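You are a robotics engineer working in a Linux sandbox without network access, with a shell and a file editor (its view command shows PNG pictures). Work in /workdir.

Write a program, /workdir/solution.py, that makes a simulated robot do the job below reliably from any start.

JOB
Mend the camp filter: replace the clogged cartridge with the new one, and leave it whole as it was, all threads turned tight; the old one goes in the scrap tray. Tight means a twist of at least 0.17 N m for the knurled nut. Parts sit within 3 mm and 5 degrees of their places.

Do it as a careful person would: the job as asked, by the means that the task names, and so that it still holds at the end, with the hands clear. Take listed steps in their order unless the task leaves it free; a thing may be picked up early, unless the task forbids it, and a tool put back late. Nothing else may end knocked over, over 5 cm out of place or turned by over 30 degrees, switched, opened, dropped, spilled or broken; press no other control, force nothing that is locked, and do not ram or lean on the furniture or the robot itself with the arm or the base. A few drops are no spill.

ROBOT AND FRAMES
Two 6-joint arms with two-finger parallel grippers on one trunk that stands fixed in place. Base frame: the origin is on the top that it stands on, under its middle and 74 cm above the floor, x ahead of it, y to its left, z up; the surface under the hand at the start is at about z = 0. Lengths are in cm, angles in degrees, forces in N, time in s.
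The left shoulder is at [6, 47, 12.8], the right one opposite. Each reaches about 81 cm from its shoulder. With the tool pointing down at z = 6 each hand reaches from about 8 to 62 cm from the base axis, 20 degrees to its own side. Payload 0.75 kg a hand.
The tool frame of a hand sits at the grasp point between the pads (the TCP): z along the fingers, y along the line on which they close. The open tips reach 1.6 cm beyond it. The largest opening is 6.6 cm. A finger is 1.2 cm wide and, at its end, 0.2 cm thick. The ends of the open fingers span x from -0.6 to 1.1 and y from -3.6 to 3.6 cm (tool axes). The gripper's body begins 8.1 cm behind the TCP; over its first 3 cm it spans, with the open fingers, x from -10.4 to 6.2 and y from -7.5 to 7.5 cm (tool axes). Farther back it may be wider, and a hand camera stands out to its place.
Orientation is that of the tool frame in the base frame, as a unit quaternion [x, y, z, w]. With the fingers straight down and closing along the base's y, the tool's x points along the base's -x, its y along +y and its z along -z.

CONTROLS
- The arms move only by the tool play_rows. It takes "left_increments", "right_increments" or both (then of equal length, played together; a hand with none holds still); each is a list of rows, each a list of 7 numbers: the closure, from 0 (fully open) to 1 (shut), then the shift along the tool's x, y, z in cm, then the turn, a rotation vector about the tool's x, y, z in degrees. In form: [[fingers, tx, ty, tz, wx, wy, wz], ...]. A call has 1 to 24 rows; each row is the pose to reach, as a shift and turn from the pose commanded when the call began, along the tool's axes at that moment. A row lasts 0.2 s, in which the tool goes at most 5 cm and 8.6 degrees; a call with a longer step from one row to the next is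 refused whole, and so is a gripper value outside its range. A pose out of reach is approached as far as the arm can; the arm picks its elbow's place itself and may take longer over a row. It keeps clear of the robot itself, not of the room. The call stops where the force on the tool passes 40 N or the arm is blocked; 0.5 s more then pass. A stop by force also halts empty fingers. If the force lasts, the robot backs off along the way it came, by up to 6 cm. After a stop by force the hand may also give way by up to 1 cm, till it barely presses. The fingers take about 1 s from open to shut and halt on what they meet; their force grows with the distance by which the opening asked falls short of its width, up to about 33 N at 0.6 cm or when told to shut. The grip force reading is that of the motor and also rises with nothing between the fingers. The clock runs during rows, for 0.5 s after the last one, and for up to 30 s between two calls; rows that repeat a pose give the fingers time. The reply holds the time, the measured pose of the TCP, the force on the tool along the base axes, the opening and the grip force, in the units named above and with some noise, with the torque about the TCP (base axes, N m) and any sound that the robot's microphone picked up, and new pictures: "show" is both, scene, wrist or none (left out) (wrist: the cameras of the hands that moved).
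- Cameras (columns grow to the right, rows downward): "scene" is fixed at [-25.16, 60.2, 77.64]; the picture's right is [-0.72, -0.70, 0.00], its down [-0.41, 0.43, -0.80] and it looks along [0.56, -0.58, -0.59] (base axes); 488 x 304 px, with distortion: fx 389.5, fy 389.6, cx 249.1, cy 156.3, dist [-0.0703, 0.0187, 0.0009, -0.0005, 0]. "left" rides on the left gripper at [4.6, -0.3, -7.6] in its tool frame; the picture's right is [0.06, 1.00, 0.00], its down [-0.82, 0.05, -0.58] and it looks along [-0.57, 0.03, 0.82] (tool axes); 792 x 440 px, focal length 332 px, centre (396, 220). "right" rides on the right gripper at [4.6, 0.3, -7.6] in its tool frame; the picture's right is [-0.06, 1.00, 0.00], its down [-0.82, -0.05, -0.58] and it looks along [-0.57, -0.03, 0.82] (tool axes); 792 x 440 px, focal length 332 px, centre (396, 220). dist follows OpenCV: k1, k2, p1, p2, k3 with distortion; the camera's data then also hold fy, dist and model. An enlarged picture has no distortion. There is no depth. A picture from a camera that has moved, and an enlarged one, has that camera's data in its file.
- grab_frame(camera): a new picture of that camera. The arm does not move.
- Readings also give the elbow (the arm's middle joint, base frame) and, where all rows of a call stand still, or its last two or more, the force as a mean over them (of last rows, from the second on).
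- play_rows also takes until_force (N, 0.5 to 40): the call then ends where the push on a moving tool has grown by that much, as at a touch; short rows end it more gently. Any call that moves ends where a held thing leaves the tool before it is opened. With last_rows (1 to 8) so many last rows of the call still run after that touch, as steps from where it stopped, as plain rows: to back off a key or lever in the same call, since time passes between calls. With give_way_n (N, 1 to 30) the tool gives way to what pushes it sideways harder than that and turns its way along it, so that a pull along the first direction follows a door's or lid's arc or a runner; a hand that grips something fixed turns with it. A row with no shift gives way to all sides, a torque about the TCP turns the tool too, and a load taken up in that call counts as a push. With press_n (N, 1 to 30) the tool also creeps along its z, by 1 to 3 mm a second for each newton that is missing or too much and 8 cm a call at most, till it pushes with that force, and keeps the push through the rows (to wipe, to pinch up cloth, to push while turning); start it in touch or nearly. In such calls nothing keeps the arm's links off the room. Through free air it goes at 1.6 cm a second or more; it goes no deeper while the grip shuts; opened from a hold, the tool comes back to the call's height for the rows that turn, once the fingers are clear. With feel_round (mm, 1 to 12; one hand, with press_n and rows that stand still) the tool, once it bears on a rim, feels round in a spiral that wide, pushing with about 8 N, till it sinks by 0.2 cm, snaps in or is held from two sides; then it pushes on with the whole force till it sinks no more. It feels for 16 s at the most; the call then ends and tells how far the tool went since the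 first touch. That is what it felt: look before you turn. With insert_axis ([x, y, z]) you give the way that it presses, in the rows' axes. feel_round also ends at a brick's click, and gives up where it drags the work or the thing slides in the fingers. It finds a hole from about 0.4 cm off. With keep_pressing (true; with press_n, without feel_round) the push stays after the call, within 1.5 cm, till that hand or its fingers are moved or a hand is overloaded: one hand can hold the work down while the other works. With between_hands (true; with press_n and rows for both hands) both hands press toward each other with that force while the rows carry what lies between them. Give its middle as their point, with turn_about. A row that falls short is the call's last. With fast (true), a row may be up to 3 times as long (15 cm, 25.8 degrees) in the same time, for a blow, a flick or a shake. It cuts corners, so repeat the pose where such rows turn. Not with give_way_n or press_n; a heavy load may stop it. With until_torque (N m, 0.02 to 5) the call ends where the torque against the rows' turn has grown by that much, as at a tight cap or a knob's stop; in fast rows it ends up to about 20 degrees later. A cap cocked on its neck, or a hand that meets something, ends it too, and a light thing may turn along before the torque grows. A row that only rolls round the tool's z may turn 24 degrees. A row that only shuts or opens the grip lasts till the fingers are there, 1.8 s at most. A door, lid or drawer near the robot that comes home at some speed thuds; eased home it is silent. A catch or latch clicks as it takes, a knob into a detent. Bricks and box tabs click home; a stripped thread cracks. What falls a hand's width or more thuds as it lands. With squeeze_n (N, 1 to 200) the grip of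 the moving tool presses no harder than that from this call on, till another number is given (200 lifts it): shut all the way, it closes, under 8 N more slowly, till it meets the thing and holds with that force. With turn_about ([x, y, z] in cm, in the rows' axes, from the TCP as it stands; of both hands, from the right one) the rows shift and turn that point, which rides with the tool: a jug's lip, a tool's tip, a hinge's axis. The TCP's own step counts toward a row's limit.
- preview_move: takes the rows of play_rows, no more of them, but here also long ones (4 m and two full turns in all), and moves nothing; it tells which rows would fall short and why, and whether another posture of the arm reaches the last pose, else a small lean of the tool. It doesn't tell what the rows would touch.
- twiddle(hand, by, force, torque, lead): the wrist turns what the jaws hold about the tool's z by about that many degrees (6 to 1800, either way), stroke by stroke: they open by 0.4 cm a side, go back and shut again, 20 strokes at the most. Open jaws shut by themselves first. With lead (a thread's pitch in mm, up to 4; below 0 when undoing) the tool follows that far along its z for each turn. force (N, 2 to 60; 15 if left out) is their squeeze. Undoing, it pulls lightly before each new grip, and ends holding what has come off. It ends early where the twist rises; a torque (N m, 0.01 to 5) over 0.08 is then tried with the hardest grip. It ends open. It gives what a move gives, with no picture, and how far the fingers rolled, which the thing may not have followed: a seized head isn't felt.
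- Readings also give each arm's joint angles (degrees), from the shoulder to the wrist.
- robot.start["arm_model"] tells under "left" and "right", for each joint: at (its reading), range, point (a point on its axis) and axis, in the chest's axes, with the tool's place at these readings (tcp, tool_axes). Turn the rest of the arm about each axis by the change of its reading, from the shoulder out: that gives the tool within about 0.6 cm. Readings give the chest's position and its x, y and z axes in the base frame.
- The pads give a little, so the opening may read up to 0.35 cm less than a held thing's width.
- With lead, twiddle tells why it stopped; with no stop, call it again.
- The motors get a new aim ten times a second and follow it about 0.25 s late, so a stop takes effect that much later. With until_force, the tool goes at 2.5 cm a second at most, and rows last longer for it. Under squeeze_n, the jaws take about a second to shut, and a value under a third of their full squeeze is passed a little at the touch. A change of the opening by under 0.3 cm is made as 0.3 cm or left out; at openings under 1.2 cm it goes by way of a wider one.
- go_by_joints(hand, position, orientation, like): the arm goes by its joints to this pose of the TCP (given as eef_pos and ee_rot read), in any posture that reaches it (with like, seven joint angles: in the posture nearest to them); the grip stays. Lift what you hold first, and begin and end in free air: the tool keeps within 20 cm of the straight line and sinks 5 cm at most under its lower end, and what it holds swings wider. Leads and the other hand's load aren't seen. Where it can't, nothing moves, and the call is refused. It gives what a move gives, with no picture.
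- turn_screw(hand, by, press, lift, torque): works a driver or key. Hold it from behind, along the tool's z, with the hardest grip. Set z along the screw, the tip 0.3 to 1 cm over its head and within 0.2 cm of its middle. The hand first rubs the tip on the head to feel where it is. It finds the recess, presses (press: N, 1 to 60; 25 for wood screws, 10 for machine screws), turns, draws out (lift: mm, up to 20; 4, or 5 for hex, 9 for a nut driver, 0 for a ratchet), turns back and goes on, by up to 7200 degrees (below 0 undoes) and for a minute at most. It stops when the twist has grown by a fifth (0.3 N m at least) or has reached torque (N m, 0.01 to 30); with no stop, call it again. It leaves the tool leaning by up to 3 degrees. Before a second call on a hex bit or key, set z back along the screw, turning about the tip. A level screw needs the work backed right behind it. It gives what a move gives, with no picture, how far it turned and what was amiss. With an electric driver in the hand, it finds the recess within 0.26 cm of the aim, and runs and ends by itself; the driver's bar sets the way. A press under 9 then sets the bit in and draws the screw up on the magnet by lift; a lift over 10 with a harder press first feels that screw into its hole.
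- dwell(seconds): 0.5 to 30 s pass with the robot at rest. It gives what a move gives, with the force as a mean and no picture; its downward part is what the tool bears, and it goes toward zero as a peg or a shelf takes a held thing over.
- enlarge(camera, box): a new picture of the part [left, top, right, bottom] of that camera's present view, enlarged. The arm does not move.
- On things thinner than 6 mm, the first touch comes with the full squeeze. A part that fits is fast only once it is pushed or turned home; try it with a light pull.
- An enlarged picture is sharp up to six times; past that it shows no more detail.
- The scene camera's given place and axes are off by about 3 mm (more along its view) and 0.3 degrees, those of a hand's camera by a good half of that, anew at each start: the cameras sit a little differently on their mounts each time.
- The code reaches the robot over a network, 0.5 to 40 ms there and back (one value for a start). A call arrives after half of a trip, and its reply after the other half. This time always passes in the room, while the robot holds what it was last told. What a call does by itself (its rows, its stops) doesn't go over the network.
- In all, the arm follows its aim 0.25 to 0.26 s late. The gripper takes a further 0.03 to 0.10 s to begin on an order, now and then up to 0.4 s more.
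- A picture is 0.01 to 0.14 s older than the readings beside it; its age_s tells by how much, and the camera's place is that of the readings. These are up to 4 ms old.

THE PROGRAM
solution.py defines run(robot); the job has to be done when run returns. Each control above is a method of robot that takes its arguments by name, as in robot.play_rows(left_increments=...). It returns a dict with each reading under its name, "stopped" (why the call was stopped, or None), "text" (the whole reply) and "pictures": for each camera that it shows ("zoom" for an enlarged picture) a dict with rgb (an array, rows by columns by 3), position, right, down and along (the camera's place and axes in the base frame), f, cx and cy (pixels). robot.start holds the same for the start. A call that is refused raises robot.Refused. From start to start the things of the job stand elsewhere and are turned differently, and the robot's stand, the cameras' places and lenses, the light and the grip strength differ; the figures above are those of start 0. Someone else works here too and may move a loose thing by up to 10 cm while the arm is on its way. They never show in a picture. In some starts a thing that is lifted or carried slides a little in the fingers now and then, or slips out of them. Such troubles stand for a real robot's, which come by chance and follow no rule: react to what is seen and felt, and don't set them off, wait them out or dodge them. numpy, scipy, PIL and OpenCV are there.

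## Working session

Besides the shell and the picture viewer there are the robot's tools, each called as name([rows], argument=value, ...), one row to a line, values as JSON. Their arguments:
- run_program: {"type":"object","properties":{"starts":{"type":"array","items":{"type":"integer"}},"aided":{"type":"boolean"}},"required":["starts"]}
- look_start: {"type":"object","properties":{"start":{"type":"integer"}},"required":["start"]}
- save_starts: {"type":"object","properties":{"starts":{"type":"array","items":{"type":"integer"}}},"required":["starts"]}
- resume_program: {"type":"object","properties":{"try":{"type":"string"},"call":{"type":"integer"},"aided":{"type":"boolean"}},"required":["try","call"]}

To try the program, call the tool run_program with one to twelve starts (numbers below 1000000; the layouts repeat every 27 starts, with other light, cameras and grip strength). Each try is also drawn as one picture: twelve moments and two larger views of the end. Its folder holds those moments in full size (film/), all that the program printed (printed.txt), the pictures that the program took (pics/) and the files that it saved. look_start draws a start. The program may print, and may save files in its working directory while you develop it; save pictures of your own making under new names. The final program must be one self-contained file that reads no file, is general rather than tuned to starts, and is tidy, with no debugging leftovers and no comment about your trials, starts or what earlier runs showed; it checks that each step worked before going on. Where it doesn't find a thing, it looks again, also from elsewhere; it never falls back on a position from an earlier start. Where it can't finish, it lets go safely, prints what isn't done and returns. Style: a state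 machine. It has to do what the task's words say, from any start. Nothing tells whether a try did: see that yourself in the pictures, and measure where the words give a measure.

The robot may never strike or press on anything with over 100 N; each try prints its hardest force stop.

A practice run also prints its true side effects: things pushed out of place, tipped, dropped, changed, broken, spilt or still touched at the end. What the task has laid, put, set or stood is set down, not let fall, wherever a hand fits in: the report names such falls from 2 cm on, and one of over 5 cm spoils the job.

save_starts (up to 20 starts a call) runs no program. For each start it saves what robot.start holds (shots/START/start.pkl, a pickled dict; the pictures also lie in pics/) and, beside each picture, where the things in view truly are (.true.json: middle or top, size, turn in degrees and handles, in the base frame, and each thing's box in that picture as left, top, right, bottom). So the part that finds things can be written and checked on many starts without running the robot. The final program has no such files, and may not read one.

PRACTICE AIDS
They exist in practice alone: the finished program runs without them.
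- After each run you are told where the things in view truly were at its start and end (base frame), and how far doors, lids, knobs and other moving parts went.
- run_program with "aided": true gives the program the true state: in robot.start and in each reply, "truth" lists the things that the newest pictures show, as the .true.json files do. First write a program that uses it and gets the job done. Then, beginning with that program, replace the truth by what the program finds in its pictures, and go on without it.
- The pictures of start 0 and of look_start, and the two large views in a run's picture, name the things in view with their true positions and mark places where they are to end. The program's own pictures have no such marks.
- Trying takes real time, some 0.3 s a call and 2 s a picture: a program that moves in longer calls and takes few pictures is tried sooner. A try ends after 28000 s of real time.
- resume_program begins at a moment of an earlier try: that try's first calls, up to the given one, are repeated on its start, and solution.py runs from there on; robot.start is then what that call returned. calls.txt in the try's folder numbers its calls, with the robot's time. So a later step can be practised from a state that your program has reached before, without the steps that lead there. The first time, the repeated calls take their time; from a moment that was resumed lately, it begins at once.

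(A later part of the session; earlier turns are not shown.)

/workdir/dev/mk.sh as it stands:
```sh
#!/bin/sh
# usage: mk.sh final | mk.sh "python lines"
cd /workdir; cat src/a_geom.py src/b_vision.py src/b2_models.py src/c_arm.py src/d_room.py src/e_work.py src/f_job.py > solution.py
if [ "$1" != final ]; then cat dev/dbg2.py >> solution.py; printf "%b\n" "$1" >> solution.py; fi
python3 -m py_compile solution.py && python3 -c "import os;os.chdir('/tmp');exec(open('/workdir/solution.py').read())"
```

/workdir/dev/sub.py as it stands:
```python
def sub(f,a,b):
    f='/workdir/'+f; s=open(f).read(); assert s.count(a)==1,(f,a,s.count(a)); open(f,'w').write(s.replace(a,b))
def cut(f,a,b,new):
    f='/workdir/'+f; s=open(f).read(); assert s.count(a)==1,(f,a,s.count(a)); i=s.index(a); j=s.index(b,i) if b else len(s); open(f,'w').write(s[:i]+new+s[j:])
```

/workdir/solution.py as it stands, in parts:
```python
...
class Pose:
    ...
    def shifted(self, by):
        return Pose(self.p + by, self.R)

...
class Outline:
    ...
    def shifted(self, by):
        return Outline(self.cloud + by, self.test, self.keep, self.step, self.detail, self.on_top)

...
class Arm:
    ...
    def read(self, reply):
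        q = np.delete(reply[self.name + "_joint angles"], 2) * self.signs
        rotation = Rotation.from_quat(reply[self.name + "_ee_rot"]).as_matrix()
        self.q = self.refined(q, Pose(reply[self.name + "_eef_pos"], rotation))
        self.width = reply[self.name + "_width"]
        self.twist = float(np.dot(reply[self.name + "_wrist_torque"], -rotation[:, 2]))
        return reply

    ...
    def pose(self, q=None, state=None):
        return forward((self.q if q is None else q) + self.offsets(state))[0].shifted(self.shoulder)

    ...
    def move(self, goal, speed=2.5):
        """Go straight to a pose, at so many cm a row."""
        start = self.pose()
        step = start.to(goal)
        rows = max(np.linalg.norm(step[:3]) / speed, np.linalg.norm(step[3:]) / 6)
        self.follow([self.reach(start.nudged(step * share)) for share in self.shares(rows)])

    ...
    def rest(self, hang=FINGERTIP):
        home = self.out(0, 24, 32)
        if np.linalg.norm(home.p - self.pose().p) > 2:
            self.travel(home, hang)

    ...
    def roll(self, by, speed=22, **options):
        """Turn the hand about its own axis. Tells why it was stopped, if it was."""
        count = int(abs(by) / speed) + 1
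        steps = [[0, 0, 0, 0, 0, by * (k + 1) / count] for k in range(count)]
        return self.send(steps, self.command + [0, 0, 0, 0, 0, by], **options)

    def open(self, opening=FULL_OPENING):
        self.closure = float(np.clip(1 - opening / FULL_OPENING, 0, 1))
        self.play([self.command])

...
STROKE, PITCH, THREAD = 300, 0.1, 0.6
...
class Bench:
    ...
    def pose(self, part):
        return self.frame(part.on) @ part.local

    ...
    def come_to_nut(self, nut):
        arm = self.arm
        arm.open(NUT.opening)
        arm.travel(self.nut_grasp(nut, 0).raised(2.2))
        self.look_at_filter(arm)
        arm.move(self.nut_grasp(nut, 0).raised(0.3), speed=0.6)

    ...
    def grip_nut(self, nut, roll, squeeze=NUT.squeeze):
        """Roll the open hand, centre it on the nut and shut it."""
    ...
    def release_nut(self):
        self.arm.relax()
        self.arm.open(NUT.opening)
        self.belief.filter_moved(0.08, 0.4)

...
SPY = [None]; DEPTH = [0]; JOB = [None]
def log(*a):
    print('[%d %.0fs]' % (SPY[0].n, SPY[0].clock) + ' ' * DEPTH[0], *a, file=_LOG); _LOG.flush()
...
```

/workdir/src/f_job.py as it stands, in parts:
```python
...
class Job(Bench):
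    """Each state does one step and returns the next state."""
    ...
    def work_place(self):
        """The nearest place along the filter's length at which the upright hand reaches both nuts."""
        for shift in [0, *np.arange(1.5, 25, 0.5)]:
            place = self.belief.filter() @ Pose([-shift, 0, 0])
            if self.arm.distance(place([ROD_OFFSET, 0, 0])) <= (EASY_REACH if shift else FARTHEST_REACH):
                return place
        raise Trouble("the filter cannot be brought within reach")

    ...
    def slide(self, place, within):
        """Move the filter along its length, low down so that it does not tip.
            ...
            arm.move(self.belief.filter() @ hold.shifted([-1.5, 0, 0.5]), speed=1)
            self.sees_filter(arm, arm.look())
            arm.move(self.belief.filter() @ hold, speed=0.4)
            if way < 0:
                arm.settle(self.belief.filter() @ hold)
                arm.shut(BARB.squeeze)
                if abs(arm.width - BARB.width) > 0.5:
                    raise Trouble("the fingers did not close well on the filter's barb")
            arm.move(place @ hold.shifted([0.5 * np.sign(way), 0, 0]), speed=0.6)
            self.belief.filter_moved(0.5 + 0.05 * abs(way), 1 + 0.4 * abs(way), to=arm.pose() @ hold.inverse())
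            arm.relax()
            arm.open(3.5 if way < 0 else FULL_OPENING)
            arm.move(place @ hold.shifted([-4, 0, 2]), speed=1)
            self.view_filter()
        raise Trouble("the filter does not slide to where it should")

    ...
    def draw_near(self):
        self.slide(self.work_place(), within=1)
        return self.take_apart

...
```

```bash
cd /workdir && python3 - <<'E'
exec(open('dev/sub.py').read())
sub('src/f_job.py','arm.move(place @ hold.shifted([0.5 * np.sign(way), 0, 0]), speed=0.6)','arm.move(place @ hold.shifted([np.sign(way), 0, 0]), speed=0.6)')
sub('src/f_job.py','self.slide(self.work_place(), within=1)','self.slide(self.work_place(), within=1.3)')
E
ls runs/047_start208/*put_back*; cat > dev/x9.py <<'E'

def _pb(job):
    arm = job.arm
    for nut in job.nuts:
        job.come_to_nut(nut); job.grip_nut(nut, -STROKE / 2, squeeze=200)
        def state():
            SPY[0].grab_frame(camera=arm.name); T = SPY[0].truth; p = job.pose(nut).p
            t = min(T['knurled nut'], key=lambda x: np.linalg.norm(np.array(x['centre'])[:2] - p[:2]))
            return t['yaw'], T.get('yoke bar', [{}])[0].get('yaw')
        log('CHECK', nut.name, 'start', state())
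        for k in range(12):
            arm.roll(1.5); tw = arm.twist
            log('CHECK', nut.name, 'q6 %.1f twist %.2f' % (arm.q[5], tw), state())
            if tw > 0.45: break
        job.release_nut()
    arm.rest()
Job.put_back = _pb
E
dev/mk.sh "RESUME='047_start208/$(basename runs/047_start208/*put_back*)'"; cat dev/x9.py >> solution.py; sed -i 's/^Job.put_back = _pb/_pb.__name__ = "put_back"; Job.put_back = _pb/' solution.py
```

```text
runs/047_start208/s0812_put_back.pk
```

```bash
cd /workdir && ls && cat dev/mk.sh && cat dev/x9.py && wc -l src/*.py
```

```text
__pycache__
dev
final_v1.py
pics
runs
shots
solution.py
src
src_bak1
src_bak2
src_bak3
src_bak4
src_bak5
src_bak6
src_bak7
src_old
start0
#!/bin/sh
# usage: mk.sh final | mk.sh "python lines"
cd /workdir; cat src/a_geom.py src/b_vision.py src/b2_models.py src/c_arm.py src/d_room.py src/e_work.py src/f_job.py > solution.py
if [ "$1" != final ]; then cat dev/dbg2.py >> solution.py; printf "%b\n" "$1" >> solution.py; fi
python3 -m py_compile solution.py && python3 -c "import os;os.chdir('/tmp');exec(open('/workdir/solution.py').read())"

def _pb(job):
    arm = job.arm
    for nut in job.nuts:
        job.come_to_nut(nut); job.grip_nut(nut, -STROKE / 2, squeeze=200)
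        def state():
            SPY[0].grab_frame(camera=arm.name); T = SPY[0].truth; p = job.pose(nut).p
            t = min(T['knurled nut'], key=lambda x: np.linalg.norm(np.array(x['centre'])[:2] - p[:2]))
            return t['yaw'], T.get('yoke bar', [{}])[0].get('yaw')
        log('CHECK', nut.name, 'start', state())
        for k in range(12):
            arm.roll(1.5); tw = arm.twist
            log('CHECK', nut.name, 'q6 %.1f twist %.2f' % (arm.q[5], tw), state())
            if tw > 0.45: break
        job.release_nut()
    arm.rest()
Job.put_back = _pb
  166 src/a_geom.py
  185 src/b2_models.py
  363 src/b_vision.py
  345 src/c_arm.py
  104 src/d_room.py
  569 src/e_work.py
  362 src/f_job.py
 2094 total
```

resume_program(try="047_start208", call=812, aided=true)

```text
start 208: the program ran to its end; ended at 1127 s after 59 calls; force stops 0; side effects: wf base was pushed out of place; picture: runs/048_start208/film.png
truly, at the start (base frame, cm): new cartridge middle [24.4, -13.5, 4.3], turned -130.0 degrees; seal ring middle [37.0, -5.0, 11.2], turned -90.0 degrees; carbon block middle [37.0, -5.0, 13.2], turned -90.0 degrees; strainer disc middle [37.0, -5.0, 14.5], turned -90.0 degrees; filter dome middle [37.0, -5.0, 10.0], turned -90.0 degrees; yoke bar middle [37.0, -5.0, 17.5], turned -90.0 degrees; knurled nut middle [37.0, 0.2, 18.8], turned -90.0 degrees; knurled nut middle [37.0, -10.2, 18.8], turned -90.0 degrees; clogged cartridge middle [37.0, -5.0, 8.1], turned -90.0 degrees; scrap top [38.0, 22.0, 0.4], turned -90.0 degrees; filter base middle [37.0, -5.0, 9.4], turned -90.0 degrees; scrap tray middle [38.0, 22.0, 1.3], turned -90.0 degrees; filter leaflet middle [63.1, 20.3, 13.3], turned -87.0 degrees
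truly, at the end (base frame, cm): new cartridge middle [36.9, -14.5, 8.1], turned 132.0 degrees; seal ring middle [36.9, -14.6, 11.2], turned -92.0 degrees; carbon block middle [36.9, -14.6, 13.2], turned -95.0 degrees; strainer disc middle [36.9, -14.6, 14.5], turned -98.0 degrees; filter dome middle [36.9, -14.5, 10.0], turned -103.0 degrees; yoke bar middle [36.9, -14.5, 17.5], turned -92.0 degrees; knurled nut middle [37.1, -9.3, 18.9], turned 157.0 degrees; knurled nut middle [36.7, -19.7, 18.8], turned 95.0 degrees; clogged cartridge middle [37.7, 22.2, 4.7], turned -51.0 degrees; scrap top [38.0, 22.0, 0.4], turned -90.0 degrees; scrap tray middle [38.0, 22.0, 1.3], turned -90.0 degrees
calls 871 clock 1127.0
```

```bash
cd /workdir && grep CHECK runs/048_start208/log.txt; cat src/e_work.py
```

```text
[823 1087s] CHECK near nut start (95.0, -92.0)
[825 1088s] CHECK near nut q6 -151.1 twist 0.33 (95.0, -92.0)
[827 1088s] CHECK near nut q6 -150.1 twist 0.46 (95.0, -92.0)
[841 1105s] CHECK far nut start (160.0, -92.0)
[843 1106s] CHECK far nut q6 -150.8 twist 0.25 (159.0, -92.0)
[845 1106s] CHECK far nut q6 -149.7 twist 0.35 (159.0, -92.0)
[847 1107s] CHECK far nut q6 -148.1 twist 0.31 (159.0, -92.0)
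[849 1108s] CHECK far nut q6 -146.4 twist 0.30 (158.0, -92.0)
[851 1109s] CHECK far nut q6 -145.1 twist 0.25 (158.0, -92.0)
[853 1109s] CHECK far nut q6 -143.2 twist 0.25 (158.0, -92.0)
[855 1110s] CHECK far nut q6 -141.7 twist 0.25 (158.0, -92.0)
[857 1111s] CHECK far nut q6 -140.2 twist 0.22 (157.0, -92.0)
[859 1112s] CHECK far nut q6 -138.3 twist 0.05 (157.0, -92.0)
[861 1113s] CHECK far nut q6 -136.9 twist 0.10 (157.0, -92.0)
[863 1113s] CHECK far nut q6 -135.4 twist 0.13 (157.0, -92.0)
[865 1114s] CHECK far nut q6 -134.1 twist 0.12 (157.0, -92.0)


# ---------------------------------------------------------------- seeing and handling the things

FILTER, TABLE = "filter", "table"
STANDING, SEATED = [0.8, 0.8, 0.15, 0.05, 0.05, 6], [0.5, 0.5, 0.04, 0.05, 0.05, 6]
NUDGES = np.vstack([np.zeros(3), circle(0.19, 0, 4)[[3, 1, 0, 2]], circle(0.32, 0, 8)[1::2]])
STROKE, PITCH, THREAD = 300, 0.1, 0.6
SNUG, TIGHT = 0.13, 0.33


class Part:
    """A thing of the job. It is on the filter, on the table or in an arm's hand, and has its local pose there.

    seat: its place on the filter; gates: how high over that it meets what it has to go over;
    hover: how far over a gate it is still free; lost_by: the arm that has to look for it, while its place is not known.
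    """

    def __init__(self, name, kind, seat=(0, 0, 0), gates=(), hover=0.35, on=FILTER):
        self.name, self.kind, self.seat, self.gates, self.hover = name, kind, np.array(seat, float), gates, hover
        self.on, self.local, self.lost_by = on, Pose(seat) if on == FILTER else None, None


class Bench:
    """The two arms, the things, and what can be done with them."""

    def __init__(self, robot):
        self.belief = Belief()
        self.arm, self.helper = Arm(robot, "right", self.belief), Arm(robot, "left", self.belief)
        self.old = Part("clogged cartridge", CARTRIDGE, (0, 0, 3.8), [1.4])
        self.new = Part("new cartridge", CARTRIDGE, (0, 0, 3.8), [1.4], on=TABLE)
        self.tray = Part("scrap tray", TRAY, on=TABLE)
        self.yoke = Part("yoke", YOKE, (0, 0, 17), [1.3], hover=0.8)
        self.stack = [Part("seal ring", RING, (0, 0, 10.8), [1.6]), Part("carbon block", TOPPED_BLOCK, (0, 0, 11.6), [0.8]),
                      Part("dome", DOME, (0, 0, 3), [12, 0.8]), self.yoke]
        self.nuts = [Part("near nut", NUT, (-ROD_OFFSET, 0, 18), [0.75]), Part("far nut", NUT, (ROD_OFFSET, 0, 18), [0.75])]
        self.strainer = Part("strainer disc", STRAINER, (0, 0, 14), [0.8], on=TABLE)
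        self.parts = [self.tray, self.old, self.new] + self.stack + self.nuts
        self.heights = np.zeros(CELLS.shape[:2])

    # where things are

    def frame(self, on):
        return self.belief.filter() if on == FILTER else Pose() if on == TABLE else on.pose()

    def pose(self, part):
        return self.frame(part.on) @ part.local

    def note(self, part, on, pose):
        part.on, part.local = on, self.frame(on).inverse() @ pose

    def lose(self, arm, part):
        pose = self.pose(part)
        part.on, part.local, part.lost_by = TABLE, upright(flat(pose.p), pose.yaw), arm

    def cloud(self, part):
        return self.pose(part)(part.kind.body)

    def others(self, *but):
        return [part for part in self.parts if part not in but and part.local is not None and not part.lost_by]

    def held(self, arm):
        return next((part for part in self.parts if part.on is arm), None)

    def hang(self, arm):
        """How far the hand and its load reach under the TCP."""
        part = self.held(arm)
        return max(arm.pose().p[2] - self.cloud(part)[:, 2].min(), FINGERTIP) if part else FINGERTIP

    def clouds(self, *but):
        """All that stands on the table."""
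        loose = [self.cloud(part) for part in self.others(*but) if part.on == TABLE]
        return loose + [self.belief.filter()(cloud) for cloud in FILTER_BULK]

    def room(self, *but, extra=()):
        robot = [TRUNK] + [PEDESTAL + flat(arm.shoulder) for arm in (self.arm, self.helper)]
        return Room(self.heights, self.clouds(*but) + robot + list(extra))

    # looking

    def in_front(self, view, part):
        def depth(thing):
            return view.depth(self.pose(thing)(thing.kind.patch[1] * UP))
        return [self.cloud(other) for other in self.others(part) if depth(other) < depth(part) - 0.5]

    def sees_filter(self, arm, view, search=14):
        nuts = [nut for nut in self.nuts if nut.on == FILTER]
        upper = ROD_EDGES + [edge.shifted(nut.local.p) for nut in nuts for edge in NUT.edges]
        blockers = [self.cloud(part) for part in self.others(self.tray)]
        return arm.learn_from_filter(view, upper, blockers, search)

    def look_at_filter(self, arm):
        view = arm.look()
        if self.sees_filter(arm, view) is False:
            self.belief.filter_moved(1.5, 6)
            if not self.sees_filter(arm, view, search=60):
                raise Trouble("the filter is not where it was")
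        return view

    def sight(self, view, part, spread, search=1.0, shift=0):
        """Fit a part's pose. spread is along its own axes; search tells by how many cm it may be off."""
        pose = self.pose(part).shifted(shift)
        spread = np.multiply(spread, [1, 1, 1, 1, 1, 0.01] if part.kind.is_round else [1, 1, 1, 0.1, 1, 1])
        rims = [self.belief.filter()(rim) for rim in BASE_RIMS if part.kind.standing.patch[0] is is_blue]
        pixels = int(np.clip(search * view.scale(pose(part.kind.patch[1] * UP)), 14, 45))
        return locate(view, part.kind.edges, pose, covariance(spread, pose.R), self.in_front(view, part) + rims, pixels)

    def sees(self, view, part, spread=None, share=0.0, search=1.0):
        """Refine a thing's pose from a picture, if it is there."""
        sight = self.sight(view, part, spread or (SEATED if part.on == FILTER else STANDING), search)
        seen = sight.sure and sight.share > share
        if seen:
            self.note(part, part.on, sight.pose)
        return seen

    def guesses(self, view, part, kind):
        """Poses on the table that would explain a patch of the thing's colour."""
        colour, z, area = kind.patch
        blockers = self.clouds(part) if colour is is_red else self.clouds(part, self.tray)
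        spins = range(0, 360, 20) if kind.tilt and not kind.is_round else [0]
        guesses = [patch @ upright(0 * UP, spin) @ Pose(-flat(kind.mark))
                   for patch, size in view.patches(colour, z, blockers) if 0.35 * area < size < 2.2 * area for spin in spins]
        return [guess for guess in guesses if height_at(self.heights, guess.p) < TALL]

    def spot(self, views, part, kinds):
        """Search these pictures for a thing that lies somewhere on the table, in one of these attitudes."""
        best, best_score = None, 0
        for view in views:
            for kind in kinds:
                spread = [1, 1, 0.15, 0.05, 0.05, 0.05 if kind.is_round else 10]
                for guess in self.guesses(view, part, kind):
                    search = int(np.clip(1.3 * view.scale(guess.p), 14, 45))
                    sight = locate(view, kind.edges, guess, spread, search=search, reaches=(10, 6, 4, 2.5, 2))
                    score = sight.share * sight.matched ** 0.25
                    if sight.sure and sight.share > 0.6 and score > best_score:
                        best, best_score = (kind, sight.pose), score
        if best:
            part.kind, part.on, part.local = best[0], TABLE, best[1]
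        return bool(best)

    @staticmethod
    def lookouts(arm, aside=0.0):
        """Poses from which the arm sees its side of the table."""
        inward = -np.sign(arm.shoulder[1])
        return [arm.out(inward * (bearing - aside), 23 + 0.2 * lean + 0.3 * aside, 30, lean)
                for bearing, lean in ((0, -8), (0, 20), (35, 20), (35, -8), (68, -8), (68, 24))]

    @staticmethod
    def close_lookouts(arm, point):
        for aside, back in ((0, 5), (0, 15), (15, 10), (-15, 10)):
            near = np.clip(arm.distance(point) - back, 22, 46)
            bearing = np.clip(arm.bearing(point) + aside, -100, 100)
            pose = arm.out(bearing, near, 24, np.clip(2 * (arm.distance(point) - back - near), -20, 30))
            if span(pose.p) > 13:
                yield pose

    def search(self, arm, point):
        """Poses from which to look for a thing that was last at a point: close by, then all round."""
        wide = [arm.out(bearing, distance, 30, lean) for bearing in (-70, -25, 25, 70)
                for distance, lean in ((20, -16), (30, 8), (41, 22))]
        return list(self.close_lookouts(arm, point)) + sorted(wide, key=lambda pose: span(pose([-4, 0, 15]) - point))

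    def examine(self, arm, part, kinds):
        """Make sure of a thing that was spotted, and of how it lies, in an enlarged picture from close by."""
        point = self.pose(part)(part.kind.patch[1] * UP)
        for lookout in list(self.close_lookouts(arm, point))[1:]:
            arm.travel(lookout, self.hang(arm))
            if self.spot([arm.zoom(arm.look(), point, max(10, 2 * part.kind.radius))], part, kinds):
                return True
        return False

    def find(self, arm, part):
        """Look for a thing on the table: where it should be, then from one place after the other."""
        before, kinds = (part.kind, part.local), part.kind.attitudes()
        for lookout in self.search(arm, self.pose(part).p):
            arm.travel(lookout, self.hang(arm))
            view = arm.look()
            if not part.lost_by and self.sees(view, part, share=0.65):
                return
            if self.spot([view], part, kinds) and self.examine(arm, part, kinds):
                return self.note_found(part)
            part.kind, part.local = before
        raise Trouble(f"the {part.name} is nowhere to be seen")

    def note_found(self, part):
        """There is table round what was found. The strainer rides on the carbon block till it comes off."""
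        part.lost_by = None
        self.heights[footprint(self.cloud(part), 4) & (self.heights < TALL)] = 0
        if part.kind.standing is BLOCK and self.strainer not in self.parts:
            self.strainer.local, self.strainer.lost_by = upright(flat(self.pose(part).p)), self.arm
            self.stack.insert(2, self.strainer)
            self.parts.append(self.strainer)

    def measure(self, arm, part, view):
        """Measure how a part lies in the fingers, where it may have slid. Tells whether it was seen."""
        before = part.local
        sight = self.sight(view, part, [0.4, 0.4, 0.4, 3, 3, 3], 0.5)
        if sight.share < 0.8:
            slides = circle(1, 0, 8)[:, [0, 2, 1]] @ arm.pose().R.T
            other = max((self.sight(view, part, [0.6, 0.6, 0.6, 6, 6, 4], 0.7, slide) for slide in slides),
                        key=lambda each: each.matched * each.share)
            if other.matched * other.share > 1.3 * sight.matched * sight.share:
                sight = other
        if sight.sure:
            self.note(part, arm, sight.pose)
            if angle_between(before.axis, part.local.axis) < self.blur(part):
                top, R = part.kind.patch[1] * UP, swing(part.local.axis, before.axis) @ part.local.R
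                part.local = Pose(part.local(top) - R @ top, R)
                self.sees(view, part, [0.4, 0.4, 0.4, 0.03, 0.03, 3], search=0)
        return sight.sure

    def blur(self, part):
        """By how many degrees a held part's tilt may be misjudged: more, if the parts inside it show through."""
        way = self.pose(part).p - self.seat(part, 0).p
        return part.kind.blur + 3 * (part.kind is DOME and span(way) < 1.5 and way[2] < part.gates[0] - 1)

    def inspect(self, arm, part, view):
        if not self.measure(arm, part, view):
            raise Trouble(f"the {part.name} is not seen in the hand")

    def shows_strainer(self, view):
        """Whether the green of the strainer shows through the dome."""
        pixels = view.project(self.belief.filter()(circle(2.1, self.strainer.seat[2] + STRAINER.height)))
        return np.mean(greenness(view.colours(pixels[None])) > 0.03) > 0.12

    # taking and putting

    def work_yaw(self, part):
        """The hand's yaw on the filter: along the yoke for that, else such that it stays clear of the rods."""
        pose = self.belief.filter()
        aside = 35 * np.sign(wrap(self.arm.bearing(pose.p) - pose.yaw))
        return pose.yaw + aside * part.kind.is_round

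    def close_on(self, arm, part, yaw, lean=None):
        """Come down on a part, looking on the way, and shut the fingers on it."""
        kind = part.kind

        def grasp():
            pose = self.pose(part)
            return upright(pose.p, yaw if kind.is_round else yaw + wrap(pose.yaw - yaw, 180)) @ kind.grasp(lean)

        arm.open(kind.opening)
        arm.travel(grasp().raised(kind.clear + 0.5))
        for first in (True, False):
            view = self.look_at_filter(arm) if part.on == FILTER else arm.look()
            if not self.sees(view, part) and (first or not kind.tilt):
                raise Trouble(f"the {part.name} is not under the hand")
            if first and kind.opening < kind.width + 1:
                arm.settle(grasp().raised(kind.clear), FINGERTIP * UP)
            arm.move(grasp(), speed=0.6)
        arm.settle(grasp(), within=0.06 if kind is NUT else 0.15)
        arm.shut(kind.squeeze)
        if not -0.5 < arm.width - kind.width < 0.25:
            raise Trouble(f"the fingers did not close well on the {part.name}")
        return grasp() @ kind.grasp(lean).inverse()

    def pick(self, arm, part, yaw, lean=None):
        """Grip a part and lift it clear of everything."""
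        was_on_filter = part.on == FILTER
        guided = part.gates[0] + part.hover + 0.2 if was_on_filter else 1.0
        self.note(part, arm, self.close_on(arm, part, yaw, lean))
        arm.move(arm.pose().raised(guided), speed=0.3 + 0.05 * guided)
        if was_on_filter:
            self.belief.filter_moved(0.05, 0.2)
        self.measure(arm, part, arm.look())
        arm.rise(self.hang(arm))

    def take(self, arm, part, leans=None):
        """Pick a part up from the filter or the table. If it has fallen over or is hemmed in, that is put right first."""
        if part.on == FILTER:
            return self.pick(arm, part, self.work_yaw(part))
        for _ in range(7):
            self.find(arm, part)
            pose = self.pose(part)
            yaws = None if part.kind.is_round else [pose.yaw, pose.yaw + 180]
            gap, yaw, lean = self.room(part).approach(arm, part.kind, pose.p, yaws, leans)
            if gap > 0 and part.kind is part.kind.standing:
                return self.pick(arm, part, yaw, lean)
            self.put_right(arm, part)
        raise Trouble(f"the {part.name} cannot be stood up")

    def put_right(self, arm, part):
        """Move a part to a roomy place. One that has fallen over is turned towards standing, if there is room for that."""
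        room, kind, pose = self.room(part), part.kind, self.pose(part)
        gap, yaw, lean, seen = room.righting(arm, kind, pose) if kind.tilt else (0, 0, 0, kind)
        turns = gap > 0.5
        if not turns:
            gap, yaw, lean = room.squeeze_in(arm, kind, pose)
            seen = Fallen(kind.standing, -kind.tilt) if kind.tilt and abs(wrap(yaw - pose.yaw)) > 90 else kind
        if gap <= 0:
            return self.draw_clear(arm, part, room)
        part.kind, part.local = seen, upright(pose.p, yaw)
        self.pick(arm, part, yaw, lean)
        if turns:
            part.kind = seen.righted()
            part.local = part.local @ seen.rest @ part.kind.rest.inverse()
        self.park(arm, part)

    def draw_clear(self, arm, part, room):
        """Set the fingertips on a low thing that they cannot get round, and draw it into the open."""
        kind = part.kind.straddled()
        gap, yaw, lean = room.squeeze_in(arm, kind, self.pose(part))
        if gap <= 0 or kind.height > kind.width + 1:
            raise Trouble(f"there is no room for the hand at the {part.name}")
        arm.open(kind.opening)
        arm.travel(upright(self.pose(part).p, yaw).raised(3) @ kind.grasp(lean))
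        self.sees(arm.look(), part)
        arm.move(upright(self.pose(part).p, yaw).raised(0.4) @ kind.grasp(lean), speed=0.6)
        arm.sinks(0.9)
        start, way = arm.pose().raised(-0.3), 4 * room.way_out(self.cloud(part) * [1, 1, 0])
        arm.follow([arm.reach(start.shifted(share * way)) for share in arm.shares(14)])
        part.local = part.local.shifted(way)
        self.lose(arm, part)

    @staticmethod
    def touch_down(arm):
        """Lower the hand till its load bears on something."""
        if arm.sinks(2.5):
            raise Trouble("nothing was felt under the load")

    def let_go(self, arm, part, on):
        pose = self.pose(part)
        arm.open(part.kind.opening)
        self.note(part, on, upright(pose.p, pose.yaw))
        arm.move(arm.pose().raised(part.kind.clear + 0.3), speed=0.6)

    def set_down(self, arm, part, point, yaw):
        """Put a held part on the table or in the tray, and see that it stays there."""
        def goal():
            return upright(point, yaw) @ part.local.inverse()

        fallen = part.kind is not part.kind.standing
        arm.travel(goal().raised(3.5), max(self.hang(arm), goal().p[2] + 3 * fallen))
        self.measure(arm, part, arm.look())
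        arm.move(goal().raised(0.3), speed=0.8)
        self.touch_down(arm)
        self.let_go(arm, part, TABLE)
        part.local.p[2] = point[2]
        if fallen:
            self.lose(arm, part)
        elif not self.sees(arm.look(), part):
            self.lose(arm, part)
            raise Trouble(f"the {part.name} did not stay where it was put")

    def free_spot(self, arm, part, extra=()):
        """A place to put a held part down, roomy and not far from the filter: (point, yaw)."""
        room, kind, middle = self.room(part, extra=extra), part.kind, self.belief.filter().p
        spots = [flat(arm.out(bearing, distance, 0).p) for bearing in range(-80, 81, 4) for distance in range(26, 45, 2)]
        hand = part.local.inverse()
        lean = np.degrees(np.arctan2(span(hand.axis) * np.sign(hand.axis[0]), -hand.axis[2]))
        fallen = kind is not kind.standing

        def merit(point):
            outline = upright(point, arm.bearing(point))(kind.body) * [1, 1, 0]
            return min(room.gap(outline), 7 + 0.4 * kind.height + 6 * fallen) - 0.06 * span(point - middle)

        for point in sorted(spots, key=merit, reverse=True):
            if room.gap(np.linspace(point, middle, 12) + 23 * UP) <= 5 or room.gap(point) <= kind.radius + 1:
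                continue
            yaws = [arm.bearing(point) + aside for aside in (range(-150, 151, 30) if fallen else [0])]
            if kind.stays_down:
                yaws = [yaw for yaw in yaws if room.righting(arm, kind, upright(point, yaw))[0] > 2]
            if yaws:
                gap, yaw, _ = room.approach(arm, kind, point, yaws if fallen or not kind.is_round else None, [lean])
                if gap > 2.5:
                    return point, yaw
        raise Trouble(f"there is no room to put the {part.name} down")

    def park(self, arm, part, extra=()):
        self.set_down(arm, part, *self.free_spot(arm, part, extra))

    def seat(self, part, yaw):
        """Where a part is to sit; the small ones go on the spigot of the one below, wherever that has settled."""
        point = part.seat.copy()
        if part in self.stack[:-2]:
            below = self.stack[1] if part.kind is STRAINER else self.new
            point[:2] = np.clip(below.local.p[:2], -0.15, 0.15)
        return upright(self.belief.filter()(point), yaw if part.kind.is_round else self.belief.filter().yaw)

    def line_up(self, part, yaw, gate, nudge):
        """Hold a part just over what it has to go on to, so that a dip of the arm takes it there."""
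        arm = self.arm

        def goal():
            return self.seat(part, yaw).shifted(gate * UP + nudge) @ part.local.inverse()

        arm.move(goal().raised(part.hover + 0.3), speed=1)
        self.inspect(arm, part, self.look_at_filter(arm))
        arm.follow([arm.reach(goal()) - arm.dip(part.hover)])
        arm.settle(goal(), part.local.p, part.hover, within=0.07)
        if part.kind in (NUT, YOKE):
            self.inspect(arm, part, self.look_at_filter(arm))
            arm.trim(goal(), part.local.p, within=0.05, hovers=True)

    def hold_over(self, part, yaw):
        """Bring a held part over its place. The yoke would hide the rods, so they are seen past its sides first."""
        arm = self.arm
        arm.rise(self.hang(arm))
        self.inspect(arm, part, arm.look())
        over = self.seat(part, yaw).raised(part.gates[0] + part.hover + 1.6) @ part.local.inverse()
        for aside in (-3.5, 3.5) if part.kind is YOKE else ():
            arm.travel(over.shifted(aside * over.R[:, 1]), self.hang(arm))
            self.look_at_filter(arm)
        arm.travel(over, self.hang(arm))
        self.inspect(arm, part, self.look_at_filter(arm))

    def passes(self, part, gate):
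        """Lower a part that is lined up over a gate, and work it through where it catches."""
        arm, level = self.arm, part.seat[2] + gate - min(0.7, gate / 2)
        for _ in range(2):
            if arm.sinks(self.pose(part).p[2] - level):
                return True
            arm.nod(-0.4)
            arm.worm(0.7, 0.25, part.local.p)
            arm.relax()
        return arm.sinks(self.pose(part).p[2] - level)

    def fit(self, part):
        """Put a held part in its place on the filter."""
        arm, yaw = self.arm, self.work_yaw(part)
        self.hold_over(part, yaw)
        for gate in part.gates:
            for nudge in 0.7 * NUDGES[[0, 0, 1, 2, 3, 4]]:
                self.line_up(part, yaw, gate, nudge)
                if self.passes(part, gate):
                    break
                arm.nod(self.pose(part).p[2] - part.seat[2] - gate - part.hover - 0.3)
                self.belief.filter_moved(0.1, 0.5)
            else:
                raise Trouble(f"the {part.name} would not go on")
        left = self.pose(part).p[2] - part.seat[2]
        if left > 0.4:
            arm.move(arm.pose().raised(0.2 - left), speed=0.4)
        self.touch_down(arm)
        self.belief.filter_moved(0.05, 0.2)
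        self.inspect(arm, part, self.look_at_filter(arm))
        if not self.sits(part):
            raise Trouble(f"the {part.name} did not go all the way down")
        self.let_go(arm, part, FILTER)
        part.local.p[2] = part.seat[2] - 0.1
        view = self.look_at_filter(arm)
        if not self.sees(view, part) or not self.sits(part):
            raise Trouble(f"the {part.name} does not sit right")
        if part.kind is DOME and not self.shows_strainer(view):
            self.take(arm, part)
            raise Trouble("the strainer disc is not under the dome")

    def sits(self, part):
        pose = self.belief.filter().inverse() @ self.pose(part)
        return span(pose.p - part.seat) < 0.45 and abs(pose.p[2] - part.seat[2]) < 0.5

    # the nuts

    def nut_grasp(self, nut, roll):
        point = self.pose(nut).p
        return upright(point, self.arm.bearing(point) - roll) @ NUT.grasp()

    def come_to_nut(self, nut):
        arm = self.arm
        arm.open(NUT.opening)
        arm.travel(self.nut_grasp(nut, 0).raised(2.2))
        self.look_at_filter(arm)
        arm.move(self.nut_grasp(nut, 0).raised(0.3), speed=0.6)

    def find_roll_axis(self):
        """Pictures at several rolls of the hand show where the camera sits beside the axis."""
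        arm = self.arm
        self.belief.loosen(arm.first + 6, [0.06, 0.06])
        for roll in (0, -STROKE / 2, -STROKE / 5, STROKE / 5):
            arm.roll(roll - arm.q[5])
            self.look_at_filter(arm)

    def grip_nut(self, nut, roll, squeeze=NUT.squeeze):
        """Roll the open hand, centre it on the nut and shut it."""
        arm = self.arm
        arm.roll(roll - arm.q[5])
        self.look_at_filter(arm)
        arm.settle(self.nut_grasp(nut, roll))
        arm.shut(squeeze)
        if not -0.5 < arm.width - NUT.width < 0.25:
            raise Trouble(f"the fingers did not close well on the {nut.name}")

    @staticmethod
    def slack(nut):
        """By how many degrees a nut can be turned on before it is down on a level yoke."""
        return (nut.local.p[2] - nut.seat[2]) / PITCH * 360

    def turn_nut(self, nut, by, **options):
        before = self.arm.q[5]
        stopped = self.arm.roll(by, **options)
        if nut.on == FILTER:
            height = nut.local.p[2] - PITCH * (self.arm.q[5] - before) / 360
            nut.local.p[2] = nut.seat[2] + np.clip(height - nut.seat[2], -PITCH, THREAD)
        if stopped:
            raise Trouble(f"turning the {nut.name} was stopped: {stopped}")

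    def release_nut(self):
        self.arm.relax()
        self.arm.open(NUT.opening)
        self.belief.filter_moved(0.08, 0.4)

    def comes_off(self):
        """A light pull on the nut in the fingers."""
        return self.arm.nod(-0.5) < -0.22

    def unscrew(self, nut):
        """Turn a nut off its rod; the hand is round it."""
        arm = self.arm
        for _ in range(14):
            at_end = nut.local.p[2] > nut.seat[2] + THREAD - PITCH / 3
            self.grip_nut(nut, STROKE / 2)
            self.turn_nut(nut, -STROKE)
            if at_end and self.comes_off():
                nut.on, nut.local = arm, NUT.grasp().inverse()
                arm.move(arm.pose().raised(1), speed=0.4)
                arm.rise(self.hang(arm))
                self.belief.filter_moved(0.08, 0.4)
                return
            self.release_nut()
        raise Trouble(f"the {nut.name} does not come off")

    def start_nut(self, nut):
        """Set a held nut on its rod and turn it till the thread holds."""
        arm, trial = self.arm, 70
        yaw = arm.bearing(self.seat(nut, 0).p) + STROKE / 2
        self.hold_over(nut, yaw)
        for nudge in NUDGES:
            self.line_up(nut, yaw, nut.gates[0], nudge)
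            off = NUT.grasp() @ nut.local
            if span(off.p) > 0.35 or abs(off.p[2]) > 0.6 or off.tilt > NUT.blur + 2:
                raise Trouble(f"the {nut.name} sits askew in the fingers")
            depth = self.pose(nut).p[2] - nut.seat[2] - THREAD + 0.3
            if arm.nod(depth) > depth - 0.12:
                arm.nod(0.3)
            self.turn_nut(nut, trial, speed=8)
            self.belief.filter_moved(0.08, 0.4)
            arm.relax()
            if not self.comes_off():
                nut.on, nut.local = FILTER, Pose(nut.seat + (THREAD - PITCH * trial / 360) * UP)
                arm.relax()
                self.turn_nut(nut, STROKE - trial)
                return self.release_nut()
            arm.nod(-0.6)
            arm.roll(-trial)
        raise Trouble(f"the {nut.name} does not take the thread")

    def free_turn(self, nut):
        """How far a nut can surely be turned on before the yoke, which rocks on the dome, bears on both."""
        return min(self.slack(nut), sum(self.slack(each) for each in self.nuts) - 200)

    def run_down(self, nut):
        while self.free_turn(nut) > STROKE / 3:
            self.grip_nut(nut, -STROKE / 2)
            self.turn_nut(nut, min(self.free_turn(nut), STROKE))
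            self.release_nut()

    def tighten(self, nut):
        """Turn a nut on in small steps till the wrist feels that it is tight."""
        arm, strained = self.arm, 0
        for _ in range(6):
            self.grip_nut(nut, -STROKE / 2, squeeze=200)
            while arm.q[5] < STROKE / 2 - 10 and strained < 120:
                gently = arm.twist >= SNUG or arm.q[5] < 12 - STROKE / 2
                self.turn_nut(nut, 5 if gently else 20)
                strained = strained + 5 if arm.twist >= SNUG else 0
                if arm.twist >= TIGHT:
                    return self.release_nut()
            self.release_nut()
        raise Trouble(f"the {nut.name} does not get tight")
```

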